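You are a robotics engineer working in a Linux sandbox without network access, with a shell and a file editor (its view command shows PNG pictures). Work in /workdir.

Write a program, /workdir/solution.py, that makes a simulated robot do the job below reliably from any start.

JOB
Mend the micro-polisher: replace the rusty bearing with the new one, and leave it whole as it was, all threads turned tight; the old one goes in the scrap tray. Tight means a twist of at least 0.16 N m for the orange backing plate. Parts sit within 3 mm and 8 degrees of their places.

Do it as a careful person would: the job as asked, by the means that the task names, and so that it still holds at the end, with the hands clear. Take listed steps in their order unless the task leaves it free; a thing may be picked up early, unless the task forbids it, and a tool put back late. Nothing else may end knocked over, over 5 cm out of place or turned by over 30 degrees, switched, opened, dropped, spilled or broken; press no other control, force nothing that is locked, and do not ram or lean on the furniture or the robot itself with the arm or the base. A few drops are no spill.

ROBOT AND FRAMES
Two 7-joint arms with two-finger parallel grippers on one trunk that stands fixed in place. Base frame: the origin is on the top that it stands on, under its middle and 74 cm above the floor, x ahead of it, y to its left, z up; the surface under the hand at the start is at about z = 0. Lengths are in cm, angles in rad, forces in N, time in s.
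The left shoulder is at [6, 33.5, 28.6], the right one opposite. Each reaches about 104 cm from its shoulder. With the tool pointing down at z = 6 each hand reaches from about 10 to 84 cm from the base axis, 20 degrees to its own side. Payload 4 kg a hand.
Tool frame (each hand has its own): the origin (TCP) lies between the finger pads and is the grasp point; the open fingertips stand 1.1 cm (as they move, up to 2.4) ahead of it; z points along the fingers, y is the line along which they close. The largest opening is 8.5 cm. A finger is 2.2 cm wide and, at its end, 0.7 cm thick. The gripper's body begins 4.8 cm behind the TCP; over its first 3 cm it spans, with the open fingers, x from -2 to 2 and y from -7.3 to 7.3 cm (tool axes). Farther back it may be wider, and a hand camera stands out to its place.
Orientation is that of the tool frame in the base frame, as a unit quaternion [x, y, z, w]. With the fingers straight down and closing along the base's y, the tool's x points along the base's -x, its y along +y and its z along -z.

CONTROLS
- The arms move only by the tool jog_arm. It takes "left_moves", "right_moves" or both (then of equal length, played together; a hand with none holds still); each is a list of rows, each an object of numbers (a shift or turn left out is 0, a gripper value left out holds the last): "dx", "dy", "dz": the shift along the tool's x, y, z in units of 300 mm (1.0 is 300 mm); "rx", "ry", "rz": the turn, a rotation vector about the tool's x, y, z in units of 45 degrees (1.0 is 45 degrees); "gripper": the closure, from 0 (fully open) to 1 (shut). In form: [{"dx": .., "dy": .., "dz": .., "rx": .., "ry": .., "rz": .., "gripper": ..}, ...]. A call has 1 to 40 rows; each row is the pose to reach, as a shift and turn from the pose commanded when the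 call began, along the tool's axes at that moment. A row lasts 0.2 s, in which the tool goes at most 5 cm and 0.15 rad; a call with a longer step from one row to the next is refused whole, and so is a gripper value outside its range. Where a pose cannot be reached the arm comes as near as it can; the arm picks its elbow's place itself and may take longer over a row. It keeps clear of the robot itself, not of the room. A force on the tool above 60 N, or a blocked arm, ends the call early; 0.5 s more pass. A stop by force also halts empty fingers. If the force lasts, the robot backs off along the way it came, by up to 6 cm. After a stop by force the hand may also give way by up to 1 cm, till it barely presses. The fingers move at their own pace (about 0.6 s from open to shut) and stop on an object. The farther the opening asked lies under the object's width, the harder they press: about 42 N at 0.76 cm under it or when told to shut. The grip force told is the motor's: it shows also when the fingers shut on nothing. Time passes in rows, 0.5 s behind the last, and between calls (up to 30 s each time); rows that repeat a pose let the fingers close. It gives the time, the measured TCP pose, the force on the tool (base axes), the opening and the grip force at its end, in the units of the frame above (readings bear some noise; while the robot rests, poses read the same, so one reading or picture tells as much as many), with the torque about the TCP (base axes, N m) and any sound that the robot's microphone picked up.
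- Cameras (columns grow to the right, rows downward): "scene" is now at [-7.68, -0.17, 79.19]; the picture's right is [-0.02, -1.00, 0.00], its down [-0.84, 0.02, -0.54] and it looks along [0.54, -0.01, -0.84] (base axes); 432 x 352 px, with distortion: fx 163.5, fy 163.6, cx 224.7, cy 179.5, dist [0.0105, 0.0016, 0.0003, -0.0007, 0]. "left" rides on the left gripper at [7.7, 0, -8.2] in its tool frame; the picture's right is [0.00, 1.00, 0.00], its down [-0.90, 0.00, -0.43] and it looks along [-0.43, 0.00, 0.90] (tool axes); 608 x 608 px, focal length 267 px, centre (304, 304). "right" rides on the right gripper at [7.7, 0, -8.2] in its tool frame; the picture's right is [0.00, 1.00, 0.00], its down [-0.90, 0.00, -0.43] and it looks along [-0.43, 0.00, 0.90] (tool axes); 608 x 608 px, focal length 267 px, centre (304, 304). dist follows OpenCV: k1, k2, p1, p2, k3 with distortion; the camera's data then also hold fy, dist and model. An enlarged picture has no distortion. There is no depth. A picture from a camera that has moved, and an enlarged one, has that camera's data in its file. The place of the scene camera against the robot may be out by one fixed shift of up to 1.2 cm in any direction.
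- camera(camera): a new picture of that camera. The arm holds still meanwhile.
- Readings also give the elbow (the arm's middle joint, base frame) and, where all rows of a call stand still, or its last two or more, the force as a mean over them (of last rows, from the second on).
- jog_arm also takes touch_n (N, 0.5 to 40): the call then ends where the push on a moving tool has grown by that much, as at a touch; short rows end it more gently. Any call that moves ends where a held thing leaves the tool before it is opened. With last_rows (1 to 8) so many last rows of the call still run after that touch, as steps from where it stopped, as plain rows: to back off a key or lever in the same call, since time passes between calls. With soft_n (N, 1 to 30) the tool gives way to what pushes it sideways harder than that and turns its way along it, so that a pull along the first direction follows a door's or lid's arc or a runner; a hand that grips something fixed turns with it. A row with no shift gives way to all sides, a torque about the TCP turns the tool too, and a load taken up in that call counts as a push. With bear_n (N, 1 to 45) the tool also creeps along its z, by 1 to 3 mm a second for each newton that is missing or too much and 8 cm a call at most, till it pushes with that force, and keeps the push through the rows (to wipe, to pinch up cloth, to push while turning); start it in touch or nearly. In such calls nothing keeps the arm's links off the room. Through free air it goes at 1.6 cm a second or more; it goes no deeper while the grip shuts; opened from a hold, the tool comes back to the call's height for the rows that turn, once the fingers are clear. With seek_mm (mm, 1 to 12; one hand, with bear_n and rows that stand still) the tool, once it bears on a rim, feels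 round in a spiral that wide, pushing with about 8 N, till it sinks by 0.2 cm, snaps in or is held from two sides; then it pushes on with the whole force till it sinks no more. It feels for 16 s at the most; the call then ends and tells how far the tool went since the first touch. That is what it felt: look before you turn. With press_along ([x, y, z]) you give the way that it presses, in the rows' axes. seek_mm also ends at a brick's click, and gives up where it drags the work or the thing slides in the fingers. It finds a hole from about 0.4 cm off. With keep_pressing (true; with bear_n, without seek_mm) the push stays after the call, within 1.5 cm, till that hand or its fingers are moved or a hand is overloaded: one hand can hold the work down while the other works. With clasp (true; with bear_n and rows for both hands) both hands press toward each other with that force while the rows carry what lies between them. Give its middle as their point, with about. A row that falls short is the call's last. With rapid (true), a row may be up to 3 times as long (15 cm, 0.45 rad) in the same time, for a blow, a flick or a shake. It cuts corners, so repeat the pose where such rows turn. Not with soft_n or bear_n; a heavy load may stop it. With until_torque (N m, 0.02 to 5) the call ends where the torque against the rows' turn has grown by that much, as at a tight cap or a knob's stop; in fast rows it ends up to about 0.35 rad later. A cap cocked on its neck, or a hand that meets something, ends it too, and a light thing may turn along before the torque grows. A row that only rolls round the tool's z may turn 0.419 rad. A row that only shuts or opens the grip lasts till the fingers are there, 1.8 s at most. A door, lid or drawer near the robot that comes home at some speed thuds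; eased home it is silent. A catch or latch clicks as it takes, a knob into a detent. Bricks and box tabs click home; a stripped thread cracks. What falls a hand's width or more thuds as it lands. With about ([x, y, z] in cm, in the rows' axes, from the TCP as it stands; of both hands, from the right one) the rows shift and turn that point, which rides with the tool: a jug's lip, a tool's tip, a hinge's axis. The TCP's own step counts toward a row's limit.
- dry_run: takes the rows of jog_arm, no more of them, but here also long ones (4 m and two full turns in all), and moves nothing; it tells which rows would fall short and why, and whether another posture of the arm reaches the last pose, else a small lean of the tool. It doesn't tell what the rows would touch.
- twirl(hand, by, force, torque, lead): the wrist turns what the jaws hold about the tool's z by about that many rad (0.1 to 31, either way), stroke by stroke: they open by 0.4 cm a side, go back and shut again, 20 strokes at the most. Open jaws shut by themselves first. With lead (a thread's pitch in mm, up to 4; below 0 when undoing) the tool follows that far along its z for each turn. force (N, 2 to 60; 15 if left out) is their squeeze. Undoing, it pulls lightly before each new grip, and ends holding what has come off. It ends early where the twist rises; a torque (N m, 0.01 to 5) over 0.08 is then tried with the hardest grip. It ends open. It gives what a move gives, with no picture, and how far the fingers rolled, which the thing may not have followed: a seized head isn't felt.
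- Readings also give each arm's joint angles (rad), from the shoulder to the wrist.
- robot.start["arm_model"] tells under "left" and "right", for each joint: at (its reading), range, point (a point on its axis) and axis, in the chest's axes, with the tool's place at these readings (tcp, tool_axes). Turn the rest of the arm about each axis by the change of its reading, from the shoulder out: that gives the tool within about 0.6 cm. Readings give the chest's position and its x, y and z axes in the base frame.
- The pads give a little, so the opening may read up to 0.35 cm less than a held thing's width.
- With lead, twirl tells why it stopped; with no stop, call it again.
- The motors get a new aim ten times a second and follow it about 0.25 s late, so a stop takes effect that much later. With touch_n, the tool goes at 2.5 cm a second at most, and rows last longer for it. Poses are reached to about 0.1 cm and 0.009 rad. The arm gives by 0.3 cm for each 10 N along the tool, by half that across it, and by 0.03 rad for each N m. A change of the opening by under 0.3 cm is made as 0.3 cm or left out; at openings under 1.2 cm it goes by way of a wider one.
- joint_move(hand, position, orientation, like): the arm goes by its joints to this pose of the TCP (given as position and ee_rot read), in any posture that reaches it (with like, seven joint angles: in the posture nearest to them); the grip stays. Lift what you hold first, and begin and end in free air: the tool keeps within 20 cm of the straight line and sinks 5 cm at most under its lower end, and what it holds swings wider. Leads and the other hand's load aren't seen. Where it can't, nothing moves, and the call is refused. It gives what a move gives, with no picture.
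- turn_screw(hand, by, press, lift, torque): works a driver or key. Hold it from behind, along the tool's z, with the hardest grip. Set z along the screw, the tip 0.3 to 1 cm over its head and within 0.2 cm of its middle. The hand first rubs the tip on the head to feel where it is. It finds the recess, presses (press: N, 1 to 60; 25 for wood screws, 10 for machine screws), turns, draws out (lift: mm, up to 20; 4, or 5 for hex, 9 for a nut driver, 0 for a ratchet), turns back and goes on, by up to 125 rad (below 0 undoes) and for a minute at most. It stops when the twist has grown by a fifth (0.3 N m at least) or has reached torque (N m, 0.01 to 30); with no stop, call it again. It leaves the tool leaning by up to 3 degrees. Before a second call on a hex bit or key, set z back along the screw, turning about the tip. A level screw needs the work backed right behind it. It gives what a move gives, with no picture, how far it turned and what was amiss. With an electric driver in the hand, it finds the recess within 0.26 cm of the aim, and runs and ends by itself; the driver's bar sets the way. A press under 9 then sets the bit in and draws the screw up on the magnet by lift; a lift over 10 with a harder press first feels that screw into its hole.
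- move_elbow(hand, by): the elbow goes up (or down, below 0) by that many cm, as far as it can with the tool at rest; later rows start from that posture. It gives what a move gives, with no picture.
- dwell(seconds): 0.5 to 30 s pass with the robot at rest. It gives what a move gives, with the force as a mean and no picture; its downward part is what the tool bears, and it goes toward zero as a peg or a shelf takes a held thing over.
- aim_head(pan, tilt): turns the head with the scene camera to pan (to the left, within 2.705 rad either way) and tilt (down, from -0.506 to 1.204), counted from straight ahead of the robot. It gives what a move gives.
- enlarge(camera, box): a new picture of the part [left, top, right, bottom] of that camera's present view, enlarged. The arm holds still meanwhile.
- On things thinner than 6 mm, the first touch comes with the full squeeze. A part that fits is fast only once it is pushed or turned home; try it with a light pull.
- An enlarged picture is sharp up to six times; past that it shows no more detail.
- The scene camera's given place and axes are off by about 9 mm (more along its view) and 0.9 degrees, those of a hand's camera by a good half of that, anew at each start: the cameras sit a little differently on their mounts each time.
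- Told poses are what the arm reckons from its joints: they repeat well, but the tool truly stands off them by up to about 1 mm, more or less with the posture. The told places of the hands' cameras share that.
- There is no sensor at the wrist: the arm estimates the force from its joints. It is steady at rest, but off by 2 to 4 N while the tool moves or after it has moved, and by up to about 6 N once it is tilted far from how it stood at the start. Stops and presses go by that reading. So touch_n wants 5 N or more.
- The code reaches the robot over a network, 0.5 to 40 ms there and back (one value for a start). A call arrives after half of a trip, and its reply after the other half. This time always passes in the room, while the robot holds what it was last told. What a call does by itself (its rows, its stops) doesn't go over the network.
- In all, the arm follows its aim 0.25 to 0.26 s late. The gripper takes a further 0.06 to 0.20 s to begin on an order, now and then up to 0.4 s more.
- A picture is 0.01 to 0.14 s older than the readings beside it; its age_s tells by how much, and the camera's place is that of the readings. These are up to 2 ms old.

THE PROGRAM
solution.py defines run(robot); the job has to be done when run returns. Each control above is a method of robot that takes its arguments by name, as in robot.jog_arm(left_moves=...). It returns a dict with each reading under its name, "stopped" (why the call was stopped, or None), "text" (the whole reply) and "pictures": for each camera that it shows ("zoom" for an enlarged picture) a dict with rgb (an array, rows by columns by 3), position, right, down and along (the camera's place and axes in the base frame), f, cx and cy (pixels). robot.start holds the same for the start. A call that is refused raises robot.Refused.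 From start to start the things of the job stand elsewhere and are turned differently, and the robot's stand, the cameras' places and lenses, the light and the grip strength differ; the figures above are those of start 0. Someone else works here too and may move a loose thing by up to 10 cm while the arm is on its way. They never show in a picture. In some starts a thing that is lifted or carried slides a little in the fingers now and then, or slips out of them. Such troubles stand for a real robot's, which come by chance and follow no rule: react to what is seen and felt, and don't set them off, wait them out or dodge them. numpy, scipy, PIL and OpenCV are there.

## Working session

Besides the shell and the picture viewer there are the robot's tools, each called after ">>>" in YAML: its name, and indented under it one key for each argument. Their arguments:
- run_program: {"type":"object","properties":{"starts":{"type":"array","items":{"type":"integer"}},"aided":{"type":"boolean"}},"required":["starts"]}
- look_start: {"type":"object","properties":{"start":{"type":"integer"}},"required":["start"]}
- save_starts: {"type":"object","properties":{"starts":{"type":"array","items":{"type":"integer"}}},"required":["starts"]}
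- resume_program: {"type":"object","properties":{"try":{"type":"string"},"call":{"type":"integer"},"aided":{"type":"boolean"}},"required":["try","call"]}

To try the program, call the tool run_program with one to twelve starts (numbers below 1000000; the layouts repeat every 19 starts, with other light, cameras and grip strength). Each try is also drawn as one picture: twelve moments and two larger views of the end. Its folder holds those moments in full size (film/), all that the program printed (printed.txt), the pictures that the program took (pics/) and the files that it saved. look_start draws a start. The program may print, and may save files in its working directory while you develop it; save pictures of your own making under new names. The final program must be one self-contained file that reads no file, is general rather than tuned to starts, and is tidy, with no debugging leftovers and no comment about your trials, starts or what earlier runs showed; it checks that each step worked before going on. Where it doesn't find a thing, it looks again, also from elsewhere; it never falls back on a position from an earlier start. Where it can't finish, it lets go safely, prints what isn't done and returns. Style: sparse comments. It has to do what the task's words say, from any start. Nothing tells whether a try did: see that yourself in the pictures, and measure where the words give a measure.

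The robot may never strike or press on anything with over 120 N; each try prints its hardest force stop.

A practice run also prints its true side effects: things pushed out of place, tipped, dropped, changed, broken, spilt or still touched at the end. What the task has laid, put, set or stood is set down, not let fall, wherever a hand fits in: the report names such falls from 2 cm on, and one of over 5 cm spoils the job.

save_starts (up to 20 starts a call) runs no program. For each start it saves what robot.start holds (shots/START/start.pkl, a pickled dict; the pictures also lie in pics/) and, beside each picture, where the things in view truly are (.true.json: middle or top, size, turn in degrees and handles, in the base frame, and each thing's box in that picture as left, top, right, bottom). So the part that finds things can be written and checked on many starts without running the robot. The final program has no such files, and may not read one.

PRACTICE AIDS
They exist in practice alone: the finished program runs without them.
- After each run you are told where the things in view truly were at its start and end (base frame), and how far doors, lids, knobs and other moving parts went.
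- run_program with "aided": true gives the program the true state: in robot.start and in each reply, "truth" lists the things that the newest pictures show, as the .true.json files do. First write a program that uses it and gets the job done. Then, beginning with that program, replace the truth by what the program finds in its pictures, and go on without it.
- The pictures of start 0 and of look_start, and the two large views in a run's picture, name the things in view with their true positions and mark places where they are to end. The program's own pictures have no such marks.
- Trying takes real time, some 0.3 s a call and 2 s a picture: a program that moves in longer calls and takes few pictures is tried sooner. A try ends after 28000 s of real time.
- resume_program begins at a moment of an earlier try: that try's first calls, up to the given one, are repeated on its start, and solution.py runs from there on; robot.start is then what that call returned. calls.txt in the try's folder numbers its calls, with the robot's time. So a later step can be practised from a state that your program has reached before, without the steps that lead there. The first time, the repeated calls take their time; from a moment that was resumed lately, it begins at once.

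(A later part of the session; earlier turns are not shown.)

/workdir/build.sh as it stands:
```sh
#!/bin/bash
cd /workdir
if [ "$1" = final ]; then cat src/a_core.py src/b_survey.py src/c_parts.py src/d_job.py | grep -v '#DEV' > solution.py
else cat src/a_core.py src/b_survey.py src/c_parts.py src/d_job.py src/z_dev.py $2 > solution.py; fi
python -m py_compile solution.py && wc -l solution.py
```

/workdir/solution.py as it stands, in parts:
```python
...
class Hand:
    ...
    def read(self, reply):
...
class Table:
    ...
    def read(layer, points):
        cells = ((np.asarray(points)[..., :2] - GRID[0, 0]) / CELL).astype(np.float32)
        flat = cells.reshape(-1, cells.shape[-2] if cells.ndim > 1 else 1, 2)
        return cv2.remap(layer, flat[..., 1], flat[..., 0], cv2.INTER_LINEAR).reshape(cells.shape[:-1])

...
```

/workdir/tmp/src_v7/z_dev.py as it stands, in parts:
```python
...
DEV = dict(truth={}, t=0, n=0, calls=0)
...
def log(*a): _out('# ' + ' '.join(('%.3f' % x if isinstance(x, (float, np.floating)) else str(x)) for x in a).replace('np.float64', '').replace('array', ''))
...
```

```bash
cd /workdir; grep -n -v "^ *[0-9]* [lr] " tmp/mock_17_21.log | cut -c1-200 | tail -90
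```

```text
500:# inspect spacer [45.12  4.64 10.12] yaw 45.1 tilt 0.0 sc 0.22
501:# askew spacer [44.39  4.44 11.5 ] yaw 45.1 tilt 0.0 sc 0.22
503:# mark spindle [45.05  4.48 11.6 ] yaw 0.0 tilt 0.0 sc 0.60
504:# inspect spacer [45.4   4.96 11.3 ] yaw 45.1 tilt 0.0 sc 0.24
505:# askew spacer [45.43  4.72 11.5 ] yaw 45.1 tilt 0.0 sc 0.25
511:# sight spacer [43.37  6.14  1.  ] yaw 0.0 tilt 0.0 sc 0.21
513:# search spacer [45.19  9.64  1.  ] yaw 0.0 tilt 0.0 sc 0.60
517:# sight spacer [45.2   9.64  1.  ] yaw 0.0 tilt 0.0 sc 0.60
522:# MOCK slip spacer
526:# mark spindle [45.    4.51 11.6 ] yaw 0.0 tilt 0.0 sc 0.60
528:# take spacer [45.2   9.64]
533:# sight spacer [43.12 10.05  1.  ] yaw 0.0 tilt 0.0 sc 0.21
535:# search spacer [46.32  7.07  1.  ] yaw 0.0 tilt 0.0 sc 0.60
536:# search spacer [46.34  7.02  1.  ] yaw 0.0 tilt 0.0 sc 0.60
539:# search spacer [46.32  7.07  1.  ] yaw 0.0 tilt 0.0 sc 0.60
540:# search spacer [46.31  7.05  1.  ] yaw 0.0 tilt 0.0 sc 0.60
541:# route 3.732 [3.61 3.34 3.13 2.83]
544:# search spacer [46.32  7.06  1.  ] yaw 0.0 tilt 0.0 sc 0.60
545:# search spacer [46.33  7.01  1.  ] yaw 0.0 tilt 0.0 sc 0.60
546:# route 4.000 [3.86 3.34 3.4  3.1 ]
548:# search spacer [46.29  7.12  1.  ] yaw 0.0 tilt 0.0 sc 0.60
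549:# search spacer [46.32  7.05  1.  ] yaw 0.0 tilt 0.0 sc 0.60
550:# route 3.284 [3.28 2.98 2.68 2.38]
552:# search spacer [46.31  7.03  1.  ] yaw 0.0 tilt 0.0 sc 0.60
553:# search spacer [46.36  7.11  1.  ] yaw 0.0 tilt 0.0 sc 0.60
554:# route 2.800 [2.8 2.5 2.2 1.9]
556:# search spacer [46.34  7.11  1.  ] yaw 0.0 tilt 0.0 sc 0.60
557:# search spacer [46.33  7.11  1.  ] yaw 0.0 tilt 0.0 sc 0.60
558:# route 2.000 [2.  1.7 1.4 1.1]
560:# search spacer [55.35 27.7   1.  ] yaw 0.0 tilt 0.0 sc 0.10
561:# search spacer [56.63 29.57  1.  ] yaw 0.0 tilt 0.0 sc 0.28
562:# route 2.690 [2.  1.7 1.4 1.1]
564:# search spacer [29.   20.57  1.  ] yaw 0.0 tilt 0.0 sc 0.24
565:# search spacer [18.6  16.24  1.  ] yaw 0.0 tilt 0.0 sc 0.27
566:# route 2.533 [2.53 2.23 1.93 1.63]
568:# search spacer [54.31 10.59  1.  ] yaw 0.0 tilt 0.0 sc 0.29
569:# search spacer [58.55 -3.36  1.  ] yaw 0.0 tilt 0.0 sc 0.31
570:# route 4.000 [2.76 3.7  3.4  3.1 ]
574:# sight spacer [57.7  -2.59  1.  ] yaw 0.0 tilt 0.0 sc 0.21
582:# take spacer [45.2   9.64]
588:# sight spacer [47.16 11.7   1.  ] yaw 0.0 tilt 0.0 sc 0.20
590:# search spacer [46.35  7.07  1.  ] yaw 0.0 tilt 0.0 sc 0.60
591:# search spacer [46.31  7.11  1.  ] yaw 0.0 tilt 0.0 sc 0.60
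594:# search spacer [46.27  7.12  1.  ] yaw 0.0 tilt 0.0 sc 0.60
595:# search spacer [46.29  7.05  1.  ] yaw 0.0 tilt 0.0 sc 0.60
597:# search spacer [46.37  7.17  1.  ] yaw 0.0 tilt 0.0 sc 0.60
598:# search spacer [46.35  7.05  1.  ] yaw 0.0 tilt 0.0 sc 0.60
600:# search spacer [46.25  7.08  1.  ] yaw 0.0 tilt 0.0 sc 0.60
601:# search spacer [46.32  7.05  1.  ] yaw 0.0 tilt 0.0 sc 0.60
603:# search spacer [46.31  7.05  1.  ] yaw 0.0 tilt 0.0 sc 0.60
604:# search spacer [46.34  7.07  1.  ] yaw 0.0 tilt 0.0 sc 0.60
606:# search spacer [46.31  7.    1.  ] yaw 0.0 tilt 0.0 sc 0.60
607:# search spacer [46.33  7.03  1.  ] yaw 0.0 tilt 0.0 sc 0.60
609:# search spacer [44.61 21.6   1.  ] yaw 0.0 tilt 0.0 sc 0.12
610:# search spacer [63.68 17.38  1.  ] yaw 0.0 tilt 0.0 sc 0.22
612:# search spacer [28.41 30.79  1.  ] yaw 0.0 tilt 0.0 sc 0.30
613:# search spacer [15.58 29.45  1.  ] yaw 0.0 tilt 0.0 sc 0.20
615:# search spacer [43.06 -0.39  1.  ] yaw 0.0 tilt 0.0 sc 0.11
616:# search spacer [ 27.96 -14.93   1.  ] yaw 0.0 tilt 0.0 sc 0.24
618:# search spacer [66.51  7.23  1.  ] yaw 0.0 tilt 0.0 sc 0.17
619:# search spacer [66.94 -2.05  1.  ] yaw 0.0 tilt 0.0 sc 0.24
620:# fetch failed the spacer could not be brought to its place
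624:# take spacer [45.2   9.64]
630:# sight spacer [45.81  9.39  1.  ] yaw 0.0 tilt 0.0 sc 0.20
632:# search spacer [46.34  7.06  1.  ] yaw 0.0 tilt 0.0 sc 0.60
633:# search spacer [46.37  7.07  1.  ] yaw 0.0 tilt 0.0 sc 0.60
635:# search spacer [46.34  7.08  1.  ] yaw 0.0 tilt 0.0 sc 0.60
636:# search spacer [46.28  7.1   1.  ] yaw 0.0 tilt 0.0 sc 0.60
638:# search spacer [46.31  7.1   1.  ] yaw 0.0 tilt 0.0 sc 0.60
639:# search spacer [46.26  7.01  1.  ] yaw 0.0 tilt 0.0 sc 0.60
641:# search spacer [46.26  7.02  1.  ] yaw 0.0 tilt 0.0 sc 0.60
642:# search spacer [46.31  7.07  1.  ] yaw 0.0 tilt 0.0 sc 0.60
644:# search spacer [46.29  7.06  1.  ] yaw 0.0 tilt 0.0 sc 0.60
645:# search spacer [46.3   7.09  1.  ] yaw 0.0 tilt 0.0 sc 0.60
647:# search spacer [32.39 16.21  1.  ] yaw 0.0 tilt 0.0 sc 0.17
648:# search spacer [32.07 10.32  1.  ] yaw 0.0 tilt 0.0 sc 0.17
650:# search spacer [ 24.31 -11.36   1.  ] yaw 0.0 tilt 0.0 sc 0.23
651:# search spacer [38.02 -7.5   1.  ] yaw 0.0 tilt 0.0 sc 0.15
655:# search spacer [ 75.11 -10.98   1.  ] yaw 0.0 tilt 0.0 sc 0.26
656:# search spacer [ 54.86 -10.1    1.  ] yaw 0.0 tilt 0.0 sc 0.28
657:# fetch failed the spacer could not be brought to its place
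661:# TROUBLE Traceback (most recent call last):
662:  File "<string>", line 1418, in run
663:  File "<string>", line 1363, in fit
664:  File "<string>", line 1087, in bring
665:  File "<string>", line 1106, in fetch
666:  File "<string>", line 1098, in fetch
667:  File "<string>", line 1090, in bring
668:Trouble: the spacer could not be brought to its place
669:
```

```bash
cd /workdir; cat src/d_job.py | sed -n 1,450p
```

```text
LOW, TRAVEL, SWING, HIGH = 3.6, 20.0, 38.0, 42.0
TRAY_FLOOR = 0.4
BARREL_RADIUS = 2.6
STRADDLE = 2.4                  # the holder's opening on the barrel
LIGHT, FIRM = 20.0, 42.0        # how hard it bears down
LINKS = 11                      # where the links begin among an arm's spheres
BERTH = 4.0                     # the gap wanted between the arms
NEAREST = 23.5                  # how near to its shoulder an upright hand can work
TRUNK = [[-5.0, 0.0, z, 6.0] for z in range(0, 85, 6)]
OVERVIEWS = [(42, 18), (28, 16), (56, 14), (36, 30), (22, 8)]
HEADINGS = np.arange(24) * np.pi / 12
STROKE, PITCH = 2.2, 0.125
FAST = (PAD, PLATE, SEAL, OLD, NEW)     # parts that resist coming off
PUSH = {NEW: 44, SEAL: 42, PAD: 6}      # force while still in the grip
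PRESS = {NEW: 44, SEAL: 42, PAD: 30}    # force with the fingertips on top


def hand_spheres(pos, rot, opening):
    half = opening / 2
    fingers = [(0, side * y, z, r) for y, z, r in ((half + 0.3, fingertip(opening) - 1.1, 1.1), (half + 1.2, -2.0, 1.6),
                                                   (2.6 + 0.33 * opening, -6.3, 2.0)) for side in (-1, 1)]
    spheres = np.array(fingers + [(7.7, 0, -10, 3.2)] + [(0, 0, -z, 4.0) for z in (10, 15, 20, 25)])
    return np.c_[pos + rot.apply(spheres[:, :3]), spheres[:, 3]]


def link_spheres(shoulder, elbow, wrist):
    points = np.r_[np.linspace(shoulder, elbow, 8)[3:], np.linspace(elbow, wrist, 7)[1:]]
    return np.c_[points, np.full(len(points), 4.7)]


def gap(some, others):
    return (np.linalg.norm(some[:, None, :3] - others[:, :3], axis=2) - some[:, None, 3] - others[:, 3]).min()


def whole_arm(hand, joints, opening):
    tcp, tool, points = hand.arm.forward(joints)
    return np.r_[hand_spheres(tcp, Rot.from_matrix(tool), opening), link_spheres(*points[1:6:2])]


def wing_offset(part, yaw, heading):
    """From a part's axis to the point midway between the fingers that hold it."""
    across = unit(heading + np.pi / 2)
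    return part.winged * np.sign(across @ unit(yaw)) * (WING - part.radius) / 2 * across


class Job:
    def __init__(self, robot):
        self.robot = robot
        self.hands = [Hand(robot, 'left'), Hand(robot, 'right')]
        self.holder, self.worker = self.hands
        self.fitted = [TIP, OLD] + STACK[::-1]
        self.lying = {}
        self.table = self.spindle = self.yaw = self.scrap = None
        self.anchor = self.heading = self.tilts = self.holder_arm = None
        self.holding = self.tight = self.scrapped = False
        self.wing_in_hand = 0.0

    # Finding things and room

    def survey(self):
        views = [View(hand.first_picture, hand.camera_error) for hand in self.hands if not hand.calibrated]
        for hand in self.hands:
            hand.rise(HIGH)
        for count, (x, y) in enumerate(OVERVIEWS):
            for hand in self.hands:
                hand.swing(np.array([x, hand.arm.side * y, HIGH]), upright(-hand.arm.side * 0.3, 0.35))
            views += [hand.look() for hand in self.hands]
            if count:
                table = Table(views)
                found = [table.find(BODY, turns=True), table.find(SCRAP_TRAY), table.find(PARTS_TRAY)]
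                log('survey', *found)  #DEV
                if min(score for _, _, score in found) > 0.55:
                    break
        else:
            if min(score for _, _, score in found) < 0.4:
                raise Trouble('the polisher or a tray was not found')
        (self.spindle, self.yaw, _), (self.scrap, _, _), (tray, _, _) = found
        if self.table is None:
            self.table, self.lying[NEW] = table, tray
            table.map_room(self.spindle, self.yaw)
        for hand, view in zip(self.hands, views[-2:]):
            hand.wood = wood_colour(view)
            self.rest(hand)

    def fixtures(self, without=None):
        body = [[*(self.spindle - back * unit(self.yaw)), 3.0, 3.4] for back in np.linspace(0, 20.5, 9)]
        stack = [[*self.spindle, part.top - part.height / 2, part.extent] for part in self.fitted]
        parts = [[*place, 0.8, part.extent] for part, place in self.lying.items() if part is not without]
        return np.array(body + stack + parts)

    def clearance(self, hand, pos, heading, opening, obstacles):
        """The least gap round a hand and its arm at an upright pose; below 0 also where it cannot reach."""
        arm, wrist = hand.arm, pos + hand.arm.wrist * UP
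        span = np.linalg.norm(wrist - arm.shoulder)
        spheres = np.r_[hand_spheres(pos, upright(heading), opening),
                        link_spheres(arm.shoulder, arm.elbow(wrist), wrist)]
        other_base = [[*arm.shoulder[:2] * [1, -1], z, 8.5] for z in (6, 14, 22, 30)]
        reach = np.linalg.norm(pos[:2] - arm.shoulder[:2]) - NEAREST, arm.upper + arm.fore - 1.5 - span
        return min(gap(spheres, np.r_[obstacles, TRUNK, other_base]), self.table.gap(spheres), *reach,
                   10 * (2.6 - abs(wrap(heading - arm.azimuth(pos)))))

    def other_arm(self, hand):
        other = self.hands[hand is self.hands[0]]
        return whole_arm(other, other.joints, other.opening)

    def best_heading(self, hand, pos, opening, obstacles, headings=HEADINGS, liking=None):
        """The heading with the most room, and that room."""
        liked = hand.heading if liking is None else liking
        gaps = np.array([self.clearance(hand, pos, heading, opening, obstacles) for heading in headings])
        fingers = np.array([[pos[:2] + side * (opening / 2 + 0.5) * unit(heading + np.pi / 2) for side in (-1, 1)]
                            for heading in headings])
        bare = np.minimum(self.table.read(self.table.room, fingers).min(1), 1.5)
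        best = np.argmax(np.minimum(gaps, 3.0) + 0.5 * bare - 0.2 * abs(wrap(np.array(headings) - liked)))
        return wrap(headings[best]), gaps[best]

    def parking(self, part, hands, blocked=()):
        """A bare spot near the spindle that the given hands can work at, and its cost."""
        places = GRID[::2, ::2].reshape(-1, 2)
        room = self.table.read(self.table.room, places)
        fixtures = np.r_[self.fixtures(part), np.reshape(blocked, (-1, 4))]
        apart = (np.linalg.norm(places[:, None] - fixtures[:, :2], axis=2) - fixtures[:, 3]).min(1) - part.extent
        span = np.linalg.norm(places - hands[0].arm.shoulder[:2], axis=1)
        costs = (np.linalg.norm(places - self.spindle, axis=1) + 3 * np.maximum(6.5 + part.extent - room, 0)
                 + 4 * np.maximum(5 - apart, 0) + 3 * np.maximum(span - 60, 0) + 1.5 * np.maximum(34 - span, 0))
        usable = (room > part.extent + 2.0) & (apart > 2.0) & (span > 27) & (span < 70)
        best, least, shunned = None, np.inf, self.holder_arm + [0, 0, 0, 1.5]
        for k in np.argsort(np.where(usable, costs, np.inf))[:usable.sum()]:
            if costs[k] > least:
                break
            gaps = []
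            for hand in hands:
                obstacles = np.r_[fixtures, shunned if hand is self.worker else self.other_arm(hand)]
                gaps.append(self.clearance(hand, at(places[k], part.reach), self.liking(hand, places[k]),
                                           part.width + 2.0, obstacles))
            if self.worker in hands and min(gaps) > 0.8:
                gaps += [self.clearance(self.worker, at(on_way, TRAVEL), self.heading, part.width, shunned)
                         for on_way in np.linspace(places[k], self.spindle, 4)[:3]]
            cost = costs[k] + 4 * max(3.0 - min(gaps), 0)
            if min(gaps) > 0.8 and cost < least:
                best, least = places[k], cost
        return best, least

    def liking(self, hand, place):
        return self.heading if hand is self.worker else hand.arm.azimuth(place)

    def hold_pose(self, lean, roll):
        """Fingertips astride the barrel's top, leaning toward the tail and rolled about the barrel's axis."""
        along = at(unit(self.yaw), 0)
        rolled = Rot.from_rotvec(roll * along)
        rot = rolled * upright(self.yaw + np.pi, -lean)
        axis = at(self.spindle, BARREL_RADIUS) - (12.4 - 9.4 * lean) * along
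        touch = axis + rolled.apply(UP) * np.sqrt(BARREL_RADIUS ** 2 - STRADDLE ** 2 / 4)
        return touch - rot.apply([1.1, 0, fingertip(STRADDLE)]), rot

    def plan_hold(self):
        """Choose the holder's pose and the worker's heading; tells how much room they leave."""
        holder, worker, options = self.holder, self.worker, []
        for roll, lean in product((0.0, -0.25, 0.25, -0.5, 0.5), (0.45, 0.3, 0.15)):
            joints, miss = holder.arm.posture(*self.hold_pose(lean, roll))
            spheres = whole_arm(holder, joints, STRADDLE)
            flaw = 30 * miss + 2 * abs(roll) + 3 * max(1.0 - self.table.gap(spheres), 0)
            options.append((flaw, (lean, roll), spheres))
            if flaw < 2 * abs(roll) + 0.5:
                break
        flaw, self.tilts, self.holder_arm = min(options, key=lambda option: option[0])
        pos, links = at(self.spindle, 9.0), self.holder_arm[LINKS:]
        headings = self.yaw + np.array([-1.57, -1.3, -1.05, 1.05, 1.3, 1.57])
        self.heading, room = self.best_heading(worker, pos, 4.6, links, headings, worker.arm.azimuth(pos))
        room = min(room, self.clearance(worker, at(self.spindle, TRAVEL), self.heading, 4.6, links))
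        log('plan', holder.name, 'holds', self.tilts, 'flaw %.2f room %.1f' % (flaw, room), 'heading', self.heading)  #DEV
        return 3 * min(room, 3.0) + min(room, 8.0) - flaw

    def room_at(self, hand, part, place, holding=False):
        obstacles = np.r_[self.fixtures(part), self.holder_arm] if holding else self.fixtures(part)
        return self.best_heading(hand, at(place, 3.0), part.width + 2.0, obstacles)[1]

    def runners(self, part, place):
        """The hands for an errand while the polisher is not held: first the worker, unless it lacks the room."""
        return sorted((self.worker, self.holder), key=lambda hand: -min(self.room_at(hand, part, place), 1.0))

    def plan(self, holder, worker):
        """Adopt a division of the work and tell how good it is."""
        self.holder, self.worker = holder, worker
        merit, lying = self.plan_hold(), dict(self.lying)
        relayed = [part for part, place in ((NEW, lying[NEW]), (OLD, self.scrap))
                   if self.room_at(worker, part, place, holding=True) < 1.5]
        for part in relayed + STACK:
            place, cost = self.parking(part, [worker])
            merit -= 0.05 * min(cost, 150.0)
            if place is not None:
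                self.lying[part] = place
        log('plan merit', merit, [part.name for part in relayed])  #DEV
        self.trial = dict(self.lying)  #DEV
        self.lying = lying
        return merit - 2 * len(relayed)

    def share_work(self):
        self.plan(*max([self.hands, self.hands[::-1]], key=lambda pair: self.plan(*pair)))

    # Getting about

    def rest(self, hand):
        """Draw a hand back; what it still holds is first lowered onto whatever lies beneath."""
        if hand.holds():
            hand.feel(at(hand.pos, hand.held.reach - 0.3), 0.5, 7)
            self.lying[hand.held] = hand.pos[:2]
            hand.release(hand.held)
        hand.rise(SWING)
        hand.grip(OPEN)
        hand.swing(np.array([48.0, hand.arm.side * 35.0, 58.0]), upright(0.0, 0.9))

    def room_along(self, hand, stops):
        """The least gap on a way through upright poses, each a position and a heading."""
        other, azimuth, gaps = self.other_arm(hand), hand.arm.azimuth, []
        stops = [np.r_[pos, wrap(heading - azimuth(pos))] for pos, heading in [(hand.pos, hand.heading)] + stops]
        for start, end in zip(stops, stops[1:]):
            gaps += [self.clearance(hand, pose[:3], azimuth(pose) + pose[3], hand.opening, other)
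                     for pose in np.linspace(start, end, 9)[1:]]
        return min(gaps)

    def travel(self, hand, place, heading):
        """Go to an upright pose above a place, by the way that keeps best clear of the other arm."""
        rot = upright(heading)
        goal = hand.arm.within_reach(at(place, TRAVEL), rot)
        hand.rise(TRAVEL)
        far = np.linalg.norm(hand.pos - goal) > 6
        if hand.pos[2] > TRAVEL + 5 or far and not self.holding and self.room_along(hand, [(goal, heading)]) < 1.0:
            hand.rise(SWING)
            hand.swing(at(place, SWING), rot)
        elif far and self.holding:
            enough = min(self.clearance(hand, goal, heading, hand.opening, self.other_arm(hand)), BERTH)
            detours = [[]] + [[(at(self.spindle + ahead * unit(self.yaw), TRAVEL), self.heading)]
                              for ahead in (0, 7, 14)]
            rooms = [min(self.room_along(hand, stops + [(goal, heading)]), enough) - 0.3 * k
                     for k, stops in enumerate(detours)]
            log('route', enough, np.array(rooms))  #DEV
            for pos, facing in detours[np.argmax(rooms)]:
                hand.move(pos, upright(facing), within=0.5)
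        hand.move(goal, rot)

    def calibrate(self, hand):
        """Find the camera's mounting error, and the spindle, from several views of the pad; False if that fails."""
        seen = []
        facing = hand.arm.azimuth(self.spindle)
        centre = at(self.spindle, PAD.top)
        self.travel(hand, self.spindle, facing)
        for turn, back, side, height in ((0, 0, 0, 16), (-1.1, 0, 0, 5), (0, 5, 3, 8), (1.1, 0, 0, 5), (0, 0, -2, 5)):
            heading = facing + turn
            pos = centre + at(side * unit(heading + np.pi / 2) - back * unit(heading), height)
            hand.move(hand.arm.within_reach(pos, upright(heading)), upright(heading))
            view = hand.look(centre, 5.0)
            sighting = locate(view, PAD, centre, 2.0, depth=0.8)
            log('cal', sighting, true('pad'))  #DEV
            if sighting.score < 0.3:
                break
            seen.append((view, sighting.pos))
        self.rest(hand)
        if len(seen) < 5:
            return False

        def misfit(unknown):
            rows, pad = [], at(unknown[6:], PAD.top)
            for view, pos in seen:
                corrected, distance = View(view.picture, unknown[:6]), np.linalg.norm(pos - view.pos)
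                rows += [*(corrected.project(pad) - view.project(pos)) * distance / view.f / 0.04,
                         (np.linalg.norm(pad - corrected.pos) / distance - 1) / 0.006]
            return np.r_[rows, unknown[:3] / 0.4, unknown[3:6] / 0.008]

        fit = least_squares(misfit, np.r_[np.zeros(6), self.spindle], x_scale=[1, 1, 1, 0.03, 0.03, 0.03, 1, 1])
        log('calibrated', hand.name, fit.x[:3], fit.x[3:6] * 57.3, fit.x[6:], fit.fun)  #DEV
        if abs(fit.fun[:15]).max() > 4:
            return False
        hand.camera_error, self.spindle, hand.calibrated = fit.x[:6], fit.x[6:], True
        return True

    # Holding the polisher

    def take_hold(self):
        """Set the holder's fingertips on the barrel; False unless the polisher is where it was seen."""
        holder = self.holder
        pos, rot = self.hold_pose(*self.tilts)
        holder.grip(STRADDLE)
        holder.swing(at(pos, SWING), rot)
        holder.move(at(pos, TRAVEL), rot)
        self.holding = True
        if holder.feel(pos + 1.4 * UP, 0.6, 12) and not holder.feel(pos - UP, 0.2, 7):
            if abs(holder.pos[2] - pos[2]) < 0.7 and self.bear_down(LIGHT) and self.find_spindle():
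                self.anchor = self.spindle
                return True
        self.let_go()
        return False

    def bear_down(self, force):
        """Have the holder press straight down; False if it is not on the barrel."""
        holder = self.holder
        level = self.hold_pose(*self.tilts)[0][2]
        holder.push(np.zeros(3), 1)
        for _ in range(6):
            excess = holder.force - force * UP
            if abs(excess).max() < 5 or abs(holder.pos[2] - level) > 0.8:
                break
            holder.push(np.clip(excess * [0.018, 0.018, 0.033], -1.0, 1.0))
        return holder.force[2] > force - 8 and abs(holder.pos[2] - level) < 0.8

    def find_spindle(self):
        self.travel(self.worker, self.spindle, self.heading)
        return self.inspect(self.fitted[-1], settled=True) is not None

    def find_anew(self):
        """Let the polisher go and measure how it lies now."""
        self.let_go()
        self.survey()
        self.plan_hold()
        self.find_spindle()
        self.rest(self.worker)

    def keep_hold(self, force):
        for _ in range(3):
            if (self.holding or self.take_hold()) and self.bear_down(force):
                return
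            self.find_anew()
        raise Trouble('the polisher could not be held down')

    def let_go(self):
        self.rest(self.worker)
        if self.holding:
            self.holder.push(4.0 * UP, 8)
            self.holding = False
        self.rest(self.holder)

    def set_up(self):
        for _ in range(4):
            self.survey()
            self.share_work()
            if not self.holder.calibrated:
                with suppress(Trouble):
                    self.calibrate(self.holder)
                self.rest(self.holder)
            if not self.calibrate(self.worker):
                continue
            if self.room_at(self.worker, NEW, self.lying[NEW], holding=True) < 1.5:
                self.fetch(NEW, self.worker)
            if self.take_hold():
                return
        raise Trouble('the polisher could not be held down')

    # Loose parts

    def search(self, hand, part):
        """Places where a part may lie, with their scores: its last one, then the best matches in views from around."""
        last = self.lying[part]
        yield last, 0.0
        tried = []
        for offset in [np.zeros(2)] * 2 + [reach * unit(k * np.pi / 2 + reach) for reach in (10, 20) for k in range(4)]:
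            over = at(last + offset, TRAVEL)
            liking = hand.heading + (2.0 if tried and not offset.any() else 0.0)
            heading, room = self.best_heading(hand, over, hand.opening, self.other_arm(hand), liking=liking)
            if room < 0.5:
                continue
            self.travel(hand, over[:2], heading)
            centre = at(over, part.height)
            view = hand.look(centre, 14.0)
            known = [place for other, place in self.lying.items() if other is not part]
            for _ in range(2):
                seen = locate(view, part, centre, 13.0, step=0.13,
                              favour=colour_favour(view, part, hand.wood, known + tried))
                dev_seen('search', view, part, seen)  #DEV
                tried.append(seen.pos[:2])
                if seen.score > 0.3:
                    yield seen.pos[:2], seen.score

    def sight(self, hand, part, place):
        """A close look for a part that stands on the top or in a tray; None if it is not there."""
        view = hand.look(at(place, part.height), part.radius + 3.0)
        seen = locate(view, part, at(place, part.height), 2.2, turn=np.pi, favour=colour_favour(view, part, hand.wood))
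        around = at(seen.pos, TRAY_FLOOR) + arc(part.extent + 1.4, 0, 0, np.pi, 36)[:, :3]
        masks = colour_masks(view, hand.wood)
        floor = TRAY_FLOOR if view.sample(masks['teal'] + masks['red'], around[None]).mean() > 0.6 else 0.0
        seen = refine(view, part, seen, floor + part.height)
        dev_seen('sight', view, part, seen)  #DEV
        return seen if seen.score > 0.4 else None

    def grasp_heading(self, hand, part, place, yaw=None):
        headings = HEADINGS
        if yaw is not None and part.winged:
            headings = [yaw + turn for turn in wrap(self.heading - self.yaw) + HEADINGS if abs(np.sin(turn)) > 0.85
                        and self.clearance(self.worker, at(self.spindle, 11.0), self.yaw + turn, 4.6,
                                           self.holder_arm[LINKS:]) > 0] or [yaw + self.heading - self.yaw]
        obstacles = np.r_[self.fixtures(part), self.other_arm(hand)]
        return self.best_heading(hand, at(place, 2.8), part.width + 2.0, obstacles, headings, self.liking(hand, place))

    def pick(self, hand, part):
        """Take a loose part off the top or out of its tray; False if it is not found within reach."""
        for _ in range(6):
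            hand.grip(min(part.width + 2.0, OPEN))
            for place, score in self.search(hand, part):
                heading, room = self.grasp_heading(hand, part, place)
                if room > -1.0:
                    self.travel(hand, place, heading)
                    if self.sink(hand, at(place, part.height + 6.0), room) and (seen := self.sight(hand, part, place)):
                        break
                elif score > 0.5 and max(self.room_at(other, part, place) for other in self.hands) > 0:
                    self.lying[part] = place
                    return False
            else:
                return False
            place = self.lying[part] = seen.pos[:2]
            heading, _ = self.grasp_heading(hand, part, place, seen.yaw)
            pos = at(place + wing_offset(part, seen.yaw, heading), seen.pos[2] - part.height + part.reach)
            hand.move(at(pos, part.height + 6.0), upright(heading), within=0.12)
            if self.close_on(hand, part, pos):
                self.wing_in_hand = wrap(seen.yaw - heading)
                hand.slide(pos + 3.0 * UP, stride=0.7)
                if hand.holds():
                    return True
            hand.release(part)
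            hand.rise(part.height + 6.0)
        return False

    @staticmethod
    def sink(hand, pos, room):
        """Go down to a place, feeling the way where room is short; False if something is there."""
        if room < 1.5:
            return hand.feel(pos, 0.5, 9)
        hand.move(pos)
        return True

    def close_on(self, hand, part, pos, squeeze=4.0):
        if not hand.feel(pos + 0.1 * UP, 0.5, 9) and hand.pos[2] > pos[2] + 0.3:
            return False
        hand.slide(pos)
        hand.grip(squeeze if part is PAD else 0)
        hand.held, hand.dropped = part, None
        return hand.holds()

    def set_down(self, hand, part, place, floor=0.0):
        """Lower the held part till it touches and let it go; False if it is lost or something is in the way."""
        level = floor + part.reach
        hand.move(at(place, level + LOW))
        if hand.holds() and hand.feel(at(place, level + 1.0), 0.5, 9):
            hand.slide(at(place, level - 0.45), stride=0.15, touch_n=5)
        if not hand.holds():
            return False
        if hand.pos[2] > level + 1.2:
            hand.rise(TRAVEL)
            return False
        self.lying[part] = place - wing_offset(part, hand.heading + self.wing_in_hand, hand.heading)
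        hand.release(part)
        hand.rise(level + LOW)
        return True
```

```bash
cd /workdir; cat src/d_job.py | sed -n 450,870p
```

```text
        return True

    def park(self, hand, taker=None):
        """Put the held part on a bare spot that its next taker can reach; False if it slips out on the way."""
        part, blocked = hand.held, []
        for _ in range(4):
            place, _ = self.parking(part, [hand] if taker in (None, hand) else [taker, hand], blocked)
            if place is None:
                break
            with suppress(Trouble):
                self.travel(hand, place, self.liking(hand, place))
                if hand.holds() and self.set_down(hand, part, place):
                    return True
            if not hand.holds():
                return False
            blocked.append([*place, 1.0, 4.0])
        raise Trouble(f'there is no room to put the {part.name} down')

    def beside_scrap(self, hand, heading, obstacles):
        """The nearest free place next to the scrap tray from which the camera sees it."""
        sides = [self.scrap - reach * unit(heading + turn)
                 for reach, turn in product((9.5, 12.0), np.linspace(-1.8, 1.8, 9))]
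        free = [side for side in sides if all(
            self.clearance(hand, at(place, TRAY_FLOOR + OLD.reach + LOW), heading, OLD.width, obstacles) > 1.0
            for place in np.linspace(side, self.scrap, 4)[:3])]
        return min(free, key=lambda side: np.linalg.norm(side - hand.pos[:2]) + np.linalg.norm(side - self.scrap),
                   default=self.scrap)

    def discard(self, hand):
        """Carry the held old bearing low over the scrap tray's rim, set it down and see that it is there."""
        for _ in range(4):
            obstacles = np.r_[self.fixtures(), self.other_arm(hand)]
            heading, room = self.best_heading(hand, at(self.scrap, 3.0), 4.6, obstacles)
            if room < (1.5 if self.holding else -1.0) or not hand.holds():
                break
            side = self.beside_scrap(hand, heading, obstacles)
            self.travel(hand, side, heading)
            place, _, score = Table([hand.look()]).find(SCRAP_TRAY)
            log('scrap', side, place, score, true('scrap'))  #DEV
            if score < 0.4 or not hand.holds():
                break
            moved, self.scrap = np.linalg.norm(place - self.scrap), place
            if moved > 2.0:
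                continue
            hand.move(at(side, TRAY_FLOOR + OLD.reach + LOW))
            if hand.holds() and self.set_down(hand, OLD, place, TRAY_FLOOR):
                hand.rise(OLD.height + 6.0)
                seen = self.sight(hand, OLD, place)
                self.scrapped = seen is not None and seen.pos[2] > OLD.height + TRAY_FLOOR / 2
                break
        return self.scrapped

    def lay_aside(self, hand):
        if hand.held is not OLD:
            return self.park(hand)
        with suppress(Trouble):
            self.discard(hand)
        return self.scrapped or OLD in self.lying or hand.holds() and self.park(hand, self.runners(OLD, self.scrap)[0])

    def take(self, hand, part):
        """Get a part that is not fitted into the hand, even if it has fallen back onto the spindle."""
        nearby = self.holding and np.linalg.norm(self.lying[part] - self.spindle) < 4.0
        if not (nearby and self.draw_off(part, settled=False)):
            with suppress(Trouble):
                self.pick(hand, part)
        if hand.holds():
            del self.lying[part]
        return hand.holds()

    def bring(self, hand, part, deliver, helped=True):
        """Deliver a part, picking it up first, and again whenever it gets lost on the way."""
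        for _ in range(8):
            if not hand.holds():
                self.lying.setdefault(part, (hand.pos if hand.dropped is None else hand.dropped)[:2])
                log('take', part.name, self.lying[part])  #DEV
            if hand.holds() or self.take(hand, part):
                if deliver():
                    return
            elif helped:
                self.fetch(part, hand)
            else:
                break
        raise Trouble(f'the {part.name} could not be brought to its place')

    def fetch(self, part, taker):
        """Leave the polisher, and with either hand put a part where its taker can get at it."""
        holding = self.holding
        self.let_go()
        for hand in self.runners(part, self.lying[part]):
            try:
                self.bring(hand, part, partial(self.park, hand, taker), helped=False)
                break
            except Trouble as trouble:
                log('fetch failed', trouble)  #DEV
                failure = trouble
            finally:
                self.rest(hand)
        else:
            raise failure
        if holding:
            self.keep_hold(LIGHT)

    # The spindle

    def measure_spindle(self, views, mark):
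        """Take the spindle's place from its tip or from a part that sits on it; False if that is not seen.

        A large shift is believed only if two views agree on it.
        """
        def fit(view, reach):
            return refine(view, mark, locate(view, mark, at(self.spindle, mark.top), reach, step=0.05), mark.top)

        fits = [fit(views[-1], 0.5)]
        if fits[0].score < 0.4 and len(views) > 1:
            fits = [fit(view, 3.0) for view in views]
        log('mark', mark.name, *fits)  #DEV
        found = min(seen.score for seen in fits) >= 0.4 and np.linalg.norm(fits[0].pos - fits[-1].pos) < 0.25
        if found:
            self.spindle = fits[-1].pos[:2]
        return found

    def inspect(self, part, settled=False):
        """Measure the spindle afresh and find where on it the uppermost part sits; None if it is not there."""
        hand, views = self.worker, []
        mark = TIP if part.top <= TIP.top else part if settled else None
        for lift in (3.5, 6.0):
            hand.move(at(self.spindle, max(part.top, TIP.top) + lift))
            view = hand.look(at(self.spindle, max(part.top, 9.5)), 3.5)
            views.append(view)
            measured = mark and self.measure_spindle(views, mark)
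            if mark and not measured and len(views) == 1:
                continue
            tops = np.arange(part.top, max(part.seat, TIP.top) + part.height + 0.4, 0.4)
            seen = max((locate(view, part, at(self.spindle, top), 0.6, yaw=self.yaw, turn=0.3) for top in tops),
                       key=lambda sighting: sighting.score)
            if part is PAD:
                seen = refine(view, PAD, seen, PAD.top)
            else:
                ray = seen.pos - view.pos
                seen.pos = view.pos + ray * ((self.spindle - view.pos[:2]) @ ray[:2]) / (ray[:2] @ ray[:2])
            dev_seen('inspect', view, part, seen)  #DEV
            if seen.score > (0.28 if settled and measured else 0.33) and seen.pos[2] > part.top - 0.5:
                return seen
            if part is not PAD and (seen := self.find_askew(view, part)):
                return seen
        return None

    def find_askew(self, view, part):
        """Look for a part that hangs tilted on the spindle's thread."""
        top = at(self.spindle, max(part.seat, SHOULDER) + part.height)
        seen = max((locate(view, part, top, 0.7, depth=0.5, yaw=self.yaw, tilt=0.4, pivot=pivot)
                    for pivot in np.arange(4) * np.pi / 4), key=lambda sighting: sighting.score)
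        dev_seen('askew', view, part, seen)  #DEV
        return replace(seen, pos=at(seen.pos, top[2] + 0.35)) if seen.score > 0.36 else None

    def stroke_range(self):
        """The heading from which a clockwise stroke has the most room."""
        hand, pos = self.worker, at(self.spindle, 14.0)
        starts = hand.arm.azimuth(pos) + STROKE / 2 + np.linspace(-0.9, 0.9, 7)
        room = [min(self.clearance(hand, pos, start - turn, 6.2, self.other_arm(hand))
                    for turn in np.linspace(0, STROKE, 9)) for start in starts]
        return starts[np.argmax(np.minimum(room, 3.0) - 0.1 * abs(starts - starts[3]))]

    def regrip(self, pos, heading):
        """Let the held part go where it sits on the spindle, and grip it again from another pose."""
        hand = self.worker
        hand.grip(hand.held.width + 1.3)
        hand.move(pos, upright(heading))
        hand.grip(0)
        return hand.holds()

    def unscrew(self, settled):
        hand = self.worker
        pos, start = at(self.spindle, PLATE.seat + PLATE.reach + 0.2), self.stroke_range() - STROKE
        hand.grip(6.6)
        hand.move(pos + 3.0 * UP, upright(start))
        if not (self.close_on(hand, PLATE, pos) and self.bear_down(FIRM)):
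            return False
        for count in range(24):
            hand.turn(STROKE, 0.15, PITCH)
            if (count >= 11 or not settled) and hand.slide(hand.aim[0] + 1.4 * UP, stride=0.12, touch_n=7):
                return hand.holds()
            if not (hand.holds() and self.regrip(pos, start)):
                break
        return False

    def pull_off(self, part, seen):
        """Draw a part off in short stages, so that a slip is noticed before the fingers drag the spindle.

        A bearing is twisted to and fro all the way, and gripped lower down once it is out of its pocket.
        """
        hand = self.worker
        level = part.seat if part is PAD else max(seen.pos[2] - part.height, part.seat)
        covered = max(part.seat + part.inset - 0.1 - level, 0)
        pos = at(self.spindle + wing_offset(part, seen.yaw, self.heading),
                 level + covered + 0.1 + fingertip(part.width))
        clear = max(TIP.top, part.seat) + part.reach + 1.5
        hand.grip(min(part.width + 1.6, OPEN))
        hand.move(at(pos, clear), upright(self.heading), within=0.12)
        if not self.close_on(hand, part, pos, squeeze=2.5):
            return False
        self.wing_in_hand = wrap(seen.yaw - self.heading)
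        if part in FAST and not self.bear_down(FIRM):
            return False
        twist = max((-0.45, 0.45), key=lambda turn: self.clearance(hand, pos, self.heading + turn, part.width,
                                                                   self.holder_arm[LINKS:]))
        stage = 1.2 if part in (OLD, NEW, SEAL) else 3.0
        while hand.holds() and hand.pos[2] < clear:
            height = hand.pos[2]
            binding = part in (OLD, NEW) and height < clear - 1.8
            if binding and covered and height > pos[2] + 1.2:
                self.regrip(at(pos, height - covered), self.heading)
                covered = 0
                continue
            finished = hand.wiggle(twist) if binding else hand.push(stage * UP, int(stage / 0.3))
            if not finished or hand.pos[2] < height + 0.05:
                return False
        return hand.holds()

    def draw_off(self, part, settled):
        """Get the uppermost part off the spindle and into the hand; False if it is not on the spindle."""
        hand = self.worker
        for _ in range(5):
            self.keep_hold(FIRM if part in FAST else LIGHT)
            self.travel(hand, self.spindle, self.heading)
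            seen = self.inspect(part, settled)
            if seen is None:
                return False
            if part.winged and settled and abs(wrap(seen.yaw - self.yaw)) < 0.07:
                self.yaw = seen.yaw
            if self.unscrew(settled) if part is PLATE else self.pull_off(part, seen):
                return True
            hand.release(part)
            hand.move(at(hand.pos, max(part.top, TIP.top) + 3.5))
            settled = False
        raise Trouble(f'the {part.name} does not come off')

    def take_off(self, part, settled=True):
        if not self.draw_off(part, settled):
            self.lying[part] = self.spindle
        self.fitted.remove(part)
        self.bring(self.worker, part, partial(self.lay_aside, self.worker))

    def present(self, part):
        """Hold the part up beside the spindle and measure both; gives the TCP's offset from its underside, or None."""
        hand, mark = self.worker, PLATE if part is PAD else TIP
        heading = self.stroke_range() if part is PLATE else self.heading
        if part.winged:
            heading = self.yaw - self.wing_in_hand
        offset = at(wing_offset(part, self.yaw, heading), part.reach)
        views = []
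        for back in (1.0, 3.0):
            self.travel(hand, self.spindle + offset[:2] - (back + mark.radius) * unit(heading), heading)
            views.append(hand.look(at(self.spindle, mark.top), mark.radius + 2.5))
            if found := self.measure_spindle(views, mark):
                break
        if not hand.holds():
            return None
        if not found or np.linalg.norm(self.spindle - self.anchor) > (0.6 if part.winged else 2.5):
            self.park(hand)
            self.find_anew()
            self.keep_hold(LIGHT)
            return None
        top = hand.pos - offset + part.height * UP
        view = hand.look(top, part.radius + 1.8)
        seen = locate(view, part, top, 0.8, depth=0.8, yaw=self.yaw, turn=0.2, tilt=0.25)
        dev_seen('held', view, part, seen)  #DEV
        log('offset', hand.pos - seen.pos + part.height * UP - offset, 'true', true(part.name) and hand.pos - true(part.name)[0] + part.height / 2 * UP - offset)  #DEV
        if part is PAD or seen.score < 0.3:
            return offset
        if not 0.25 < top[2] - seen.pos[2] < 0.6:  # one view tells depth poorly: believe only a plain slide
            seen.pos = view.onto(seen.pos, top[2])
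        return hand.pos - seen.pos + part.height * UP

    def thread_on(self, part, over):
        """Lower the held part onto the spindle; False if its hole does not find the tip."""
        hand = self.worker
        hand.slide(over + (part.seat - 0.3) * UP, stride=0.2, touch_n=5)
        log('rests at', hand.pos[2] - over[2])  #DEV
        for options in ({'bear_n': 24}, {'bear_n': 10, 'seek_mm': 4}):
            if part is not PAD and hand.pos[2] > over[2] + TIP.top - 0.3 and hand.holds() and self.bear_down(FIRM):
                hand.jog([STILL] * 6, **options)
                log('sought', options, hand.pos - over)  #DEV
        on_axis = np.linalg.norm(hand.pos[:2] - over[:2]) < 0.5
        return part is PAD or on_axis and hand.pos[2] < over[2] + TIP.top - 0.3

    def put_on(self, part, correction):
        hand = self.worker
        offset = self.present(part)
        if offset is None:
            return False
        over = at(self.spindle + correction, 0) + offset
        hand.move(over + (max(TIP.top, part.seat) + 1.2) * UP, within=0.08)
        if not hand.holds():
            return False
        if not self.thread_on(part, over) and hand.holds():
            hand.push(2.5 * UP, 8)
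            if hand.holds():
                self.park(hand)
            return False
        if part is PLATE:
            self.tight = hand.holds() and self.screw_tight()
        elif hand.holds():
            hand.jog([STILL] * 15, bear_n=PUSH.get(part, 12))
            log('pressed to', hand.pos[2] - offset[2])  #DEV
        hand.release(part)
        return True

    def press_home(self, part, top):
        """Press on the part's top with a fingertip on either side of the spindle."""
        hand, opening = self.worker, 2.2 if part is PAD else 1.5
        hand.move(at(self.spindle, top + fingertip(opening) + 1.2))
        hand.grip(opening)
        hand.slide(at(self.spindle, part.top + fingertip(opening) - 0.2), stride=0.2, touch_n=5)
        log('touches', hand.pos[2] - fingertip(opening))  #DEV
        for _ in range(5):
            height = hand.pos[2]
            hand.jog([STILL] * 12, bear_n=PRESS.get(part, 20))
            log('pressed', hand.pos[2] - fingertip(opening))  #DEV
            if hand.pos[2] < part.top + fingertip(opening) + 0.05 or hand.pos[2] > height - 0.05:
                break
        hand.push(1.5 * UP)
        hand.release(part)

    def tighten(self):
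        """Add twist in small steps; True once the reading, less the wrist's own friction, is well over 0.16 N m."""
        hand = self.worker
        if not self.bear_down(FIRM):
            return False
        for _ in range(14):
            hand.turn(-0.015, 0.02, 0.0)
            if abs(hand.twist) > 0.7:
                break
        return abs(hand.twist) > 0.6

    def screw_tight(self):
        """Turn the held plate on; True if it came tight, and only after the whole length of its thread."""
        hand = self.worker
        start, pos = hand.heading, at(self.spindle, PLATE.seat + PLATE.reach + 0.25)
        self.bear_down(FIRM)
        for count in range(24):
            options = {'bear_n': 6} if count < 3 else {}
            free = hand.turn(-STROKE, 0.15 if count < 9 else 0.1, PITCH, until_torque=0.45, **options)
            if not free and self.tighten():
                return count >= 8
            if not (hand.holds() and self.regrip(pos, start)):
                break
        return False

    def fit(self, part):
        """Put a part on the spindle and see it seated; one that sits amiss comes off for another try."""
        correction = np.zeros(2)
        for leeway in (0.2, 0.22, 0.25, 0.3):
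            if part in self.fitted:
                self.take_off(part, settled=False)
            self.bring(self.worker, part, partial(self.put_on, part, correction))
            seen = self.inspect(part, settled=part is PLATE and self.tight)
            for count in range(2):
                if seen and part is not PLATE and (seen.pos[2] > part.top + 0.2 or part in PRESS and not count):
                    self.press_home(part, max(seen.pos[2], part.top))
                    seen = self.inspect(part)
            if seen is None:
                self.lying[part] = self.spindle
                continue
            self.fitted.append(part)
            miss = seen.pos[:2] - self.spindle
            seated = np.linalg.norm(miss) < leeway and seen.pos[2] < part.top + leeway
            if seated and abs(wrap(seen.yaw - self.yaw)) < 0.08 and (part is not PLATE or self.tight):
                return
            if part is PAD:
                correction = np.clip(correction - miss, -0.12, 0.12)
        raise Trouble(f'the {part.name} does not seat')

    def scrap_old(self):
        self.let_go()
        for attempt in range(3):
            if self.scrapped:
                break
            if attempt:
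                self.survey()
            hand = self.runners(OLD, self.scrap)[0]
            self.bring(hand, OLD, partial(self.lay_aside, hand))
            self.rest(hand)
        if not self.scrapped:
            raise Trouble('the rusty bearing was not seen in the scrap tray')

    def steps(self):
        return ([('hold the polisher down', self.set_up)]
                + [(f'take off the {part.name}', partial(self.take_off, part)) for part in STACK + [OLD]]
                + [(f'fit the {part.name}', partial(self.fit, part)) for part in [NEW] + STACK[::-1]]
                + [('leave the rusty bearing in the scrap tray, hands clear', self.scrap_old)])

    def give_up(self):
        """Set down what is held and draw both hands back."""
        for hand in (self.worker, self.holder):
            with suppress(Trouble, self.robot.Refused):
                if hand.holds() and (hand.pos[2] > TRAVEL - 1 or np.linalg.norm(hand.pos[:2] - self.spindle) > 2):
                    self.park(hand)
            with suppress(Trouble, self.robot.Refused):
                if not hand.holds() and (hand is self.worker or not self.holding):
                    hand.grip(min(hand.opening + 1.6, OPEN))
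                self.rest(hand)


def run(robot):
    job = Job(robot)
    steps = job.steps()
    for index, (name, step) in enumerate(steps):
        try:
            log('===', name)  #DEV
            step()
        except (Trouble, robot.Refused) as trouble:
            log('TROUBLE', traceback.format_exc())  #DEV
            job.give_up()
            print(f'Stopped: {trouble}. Not done: ' + '; '.join(name for name, _ in steps[index:]) + '.')
            return
```

```bash
cd /workdir; ./build.sh final; grep -c "log(\|DEV\|dev_seen\|truth" solution.py; python -c "import ast;ast.parse(open('solution.py').read())"; md5sum solution.py; cp solution.py tmp/final_v8.py; rm -rf tmp/src_v8; cp -r src tmp/src_v8
```

```text
1392 solution.py
0
b943a57ceaa4b3525bd7ab03aa1883fe  solution.py
```

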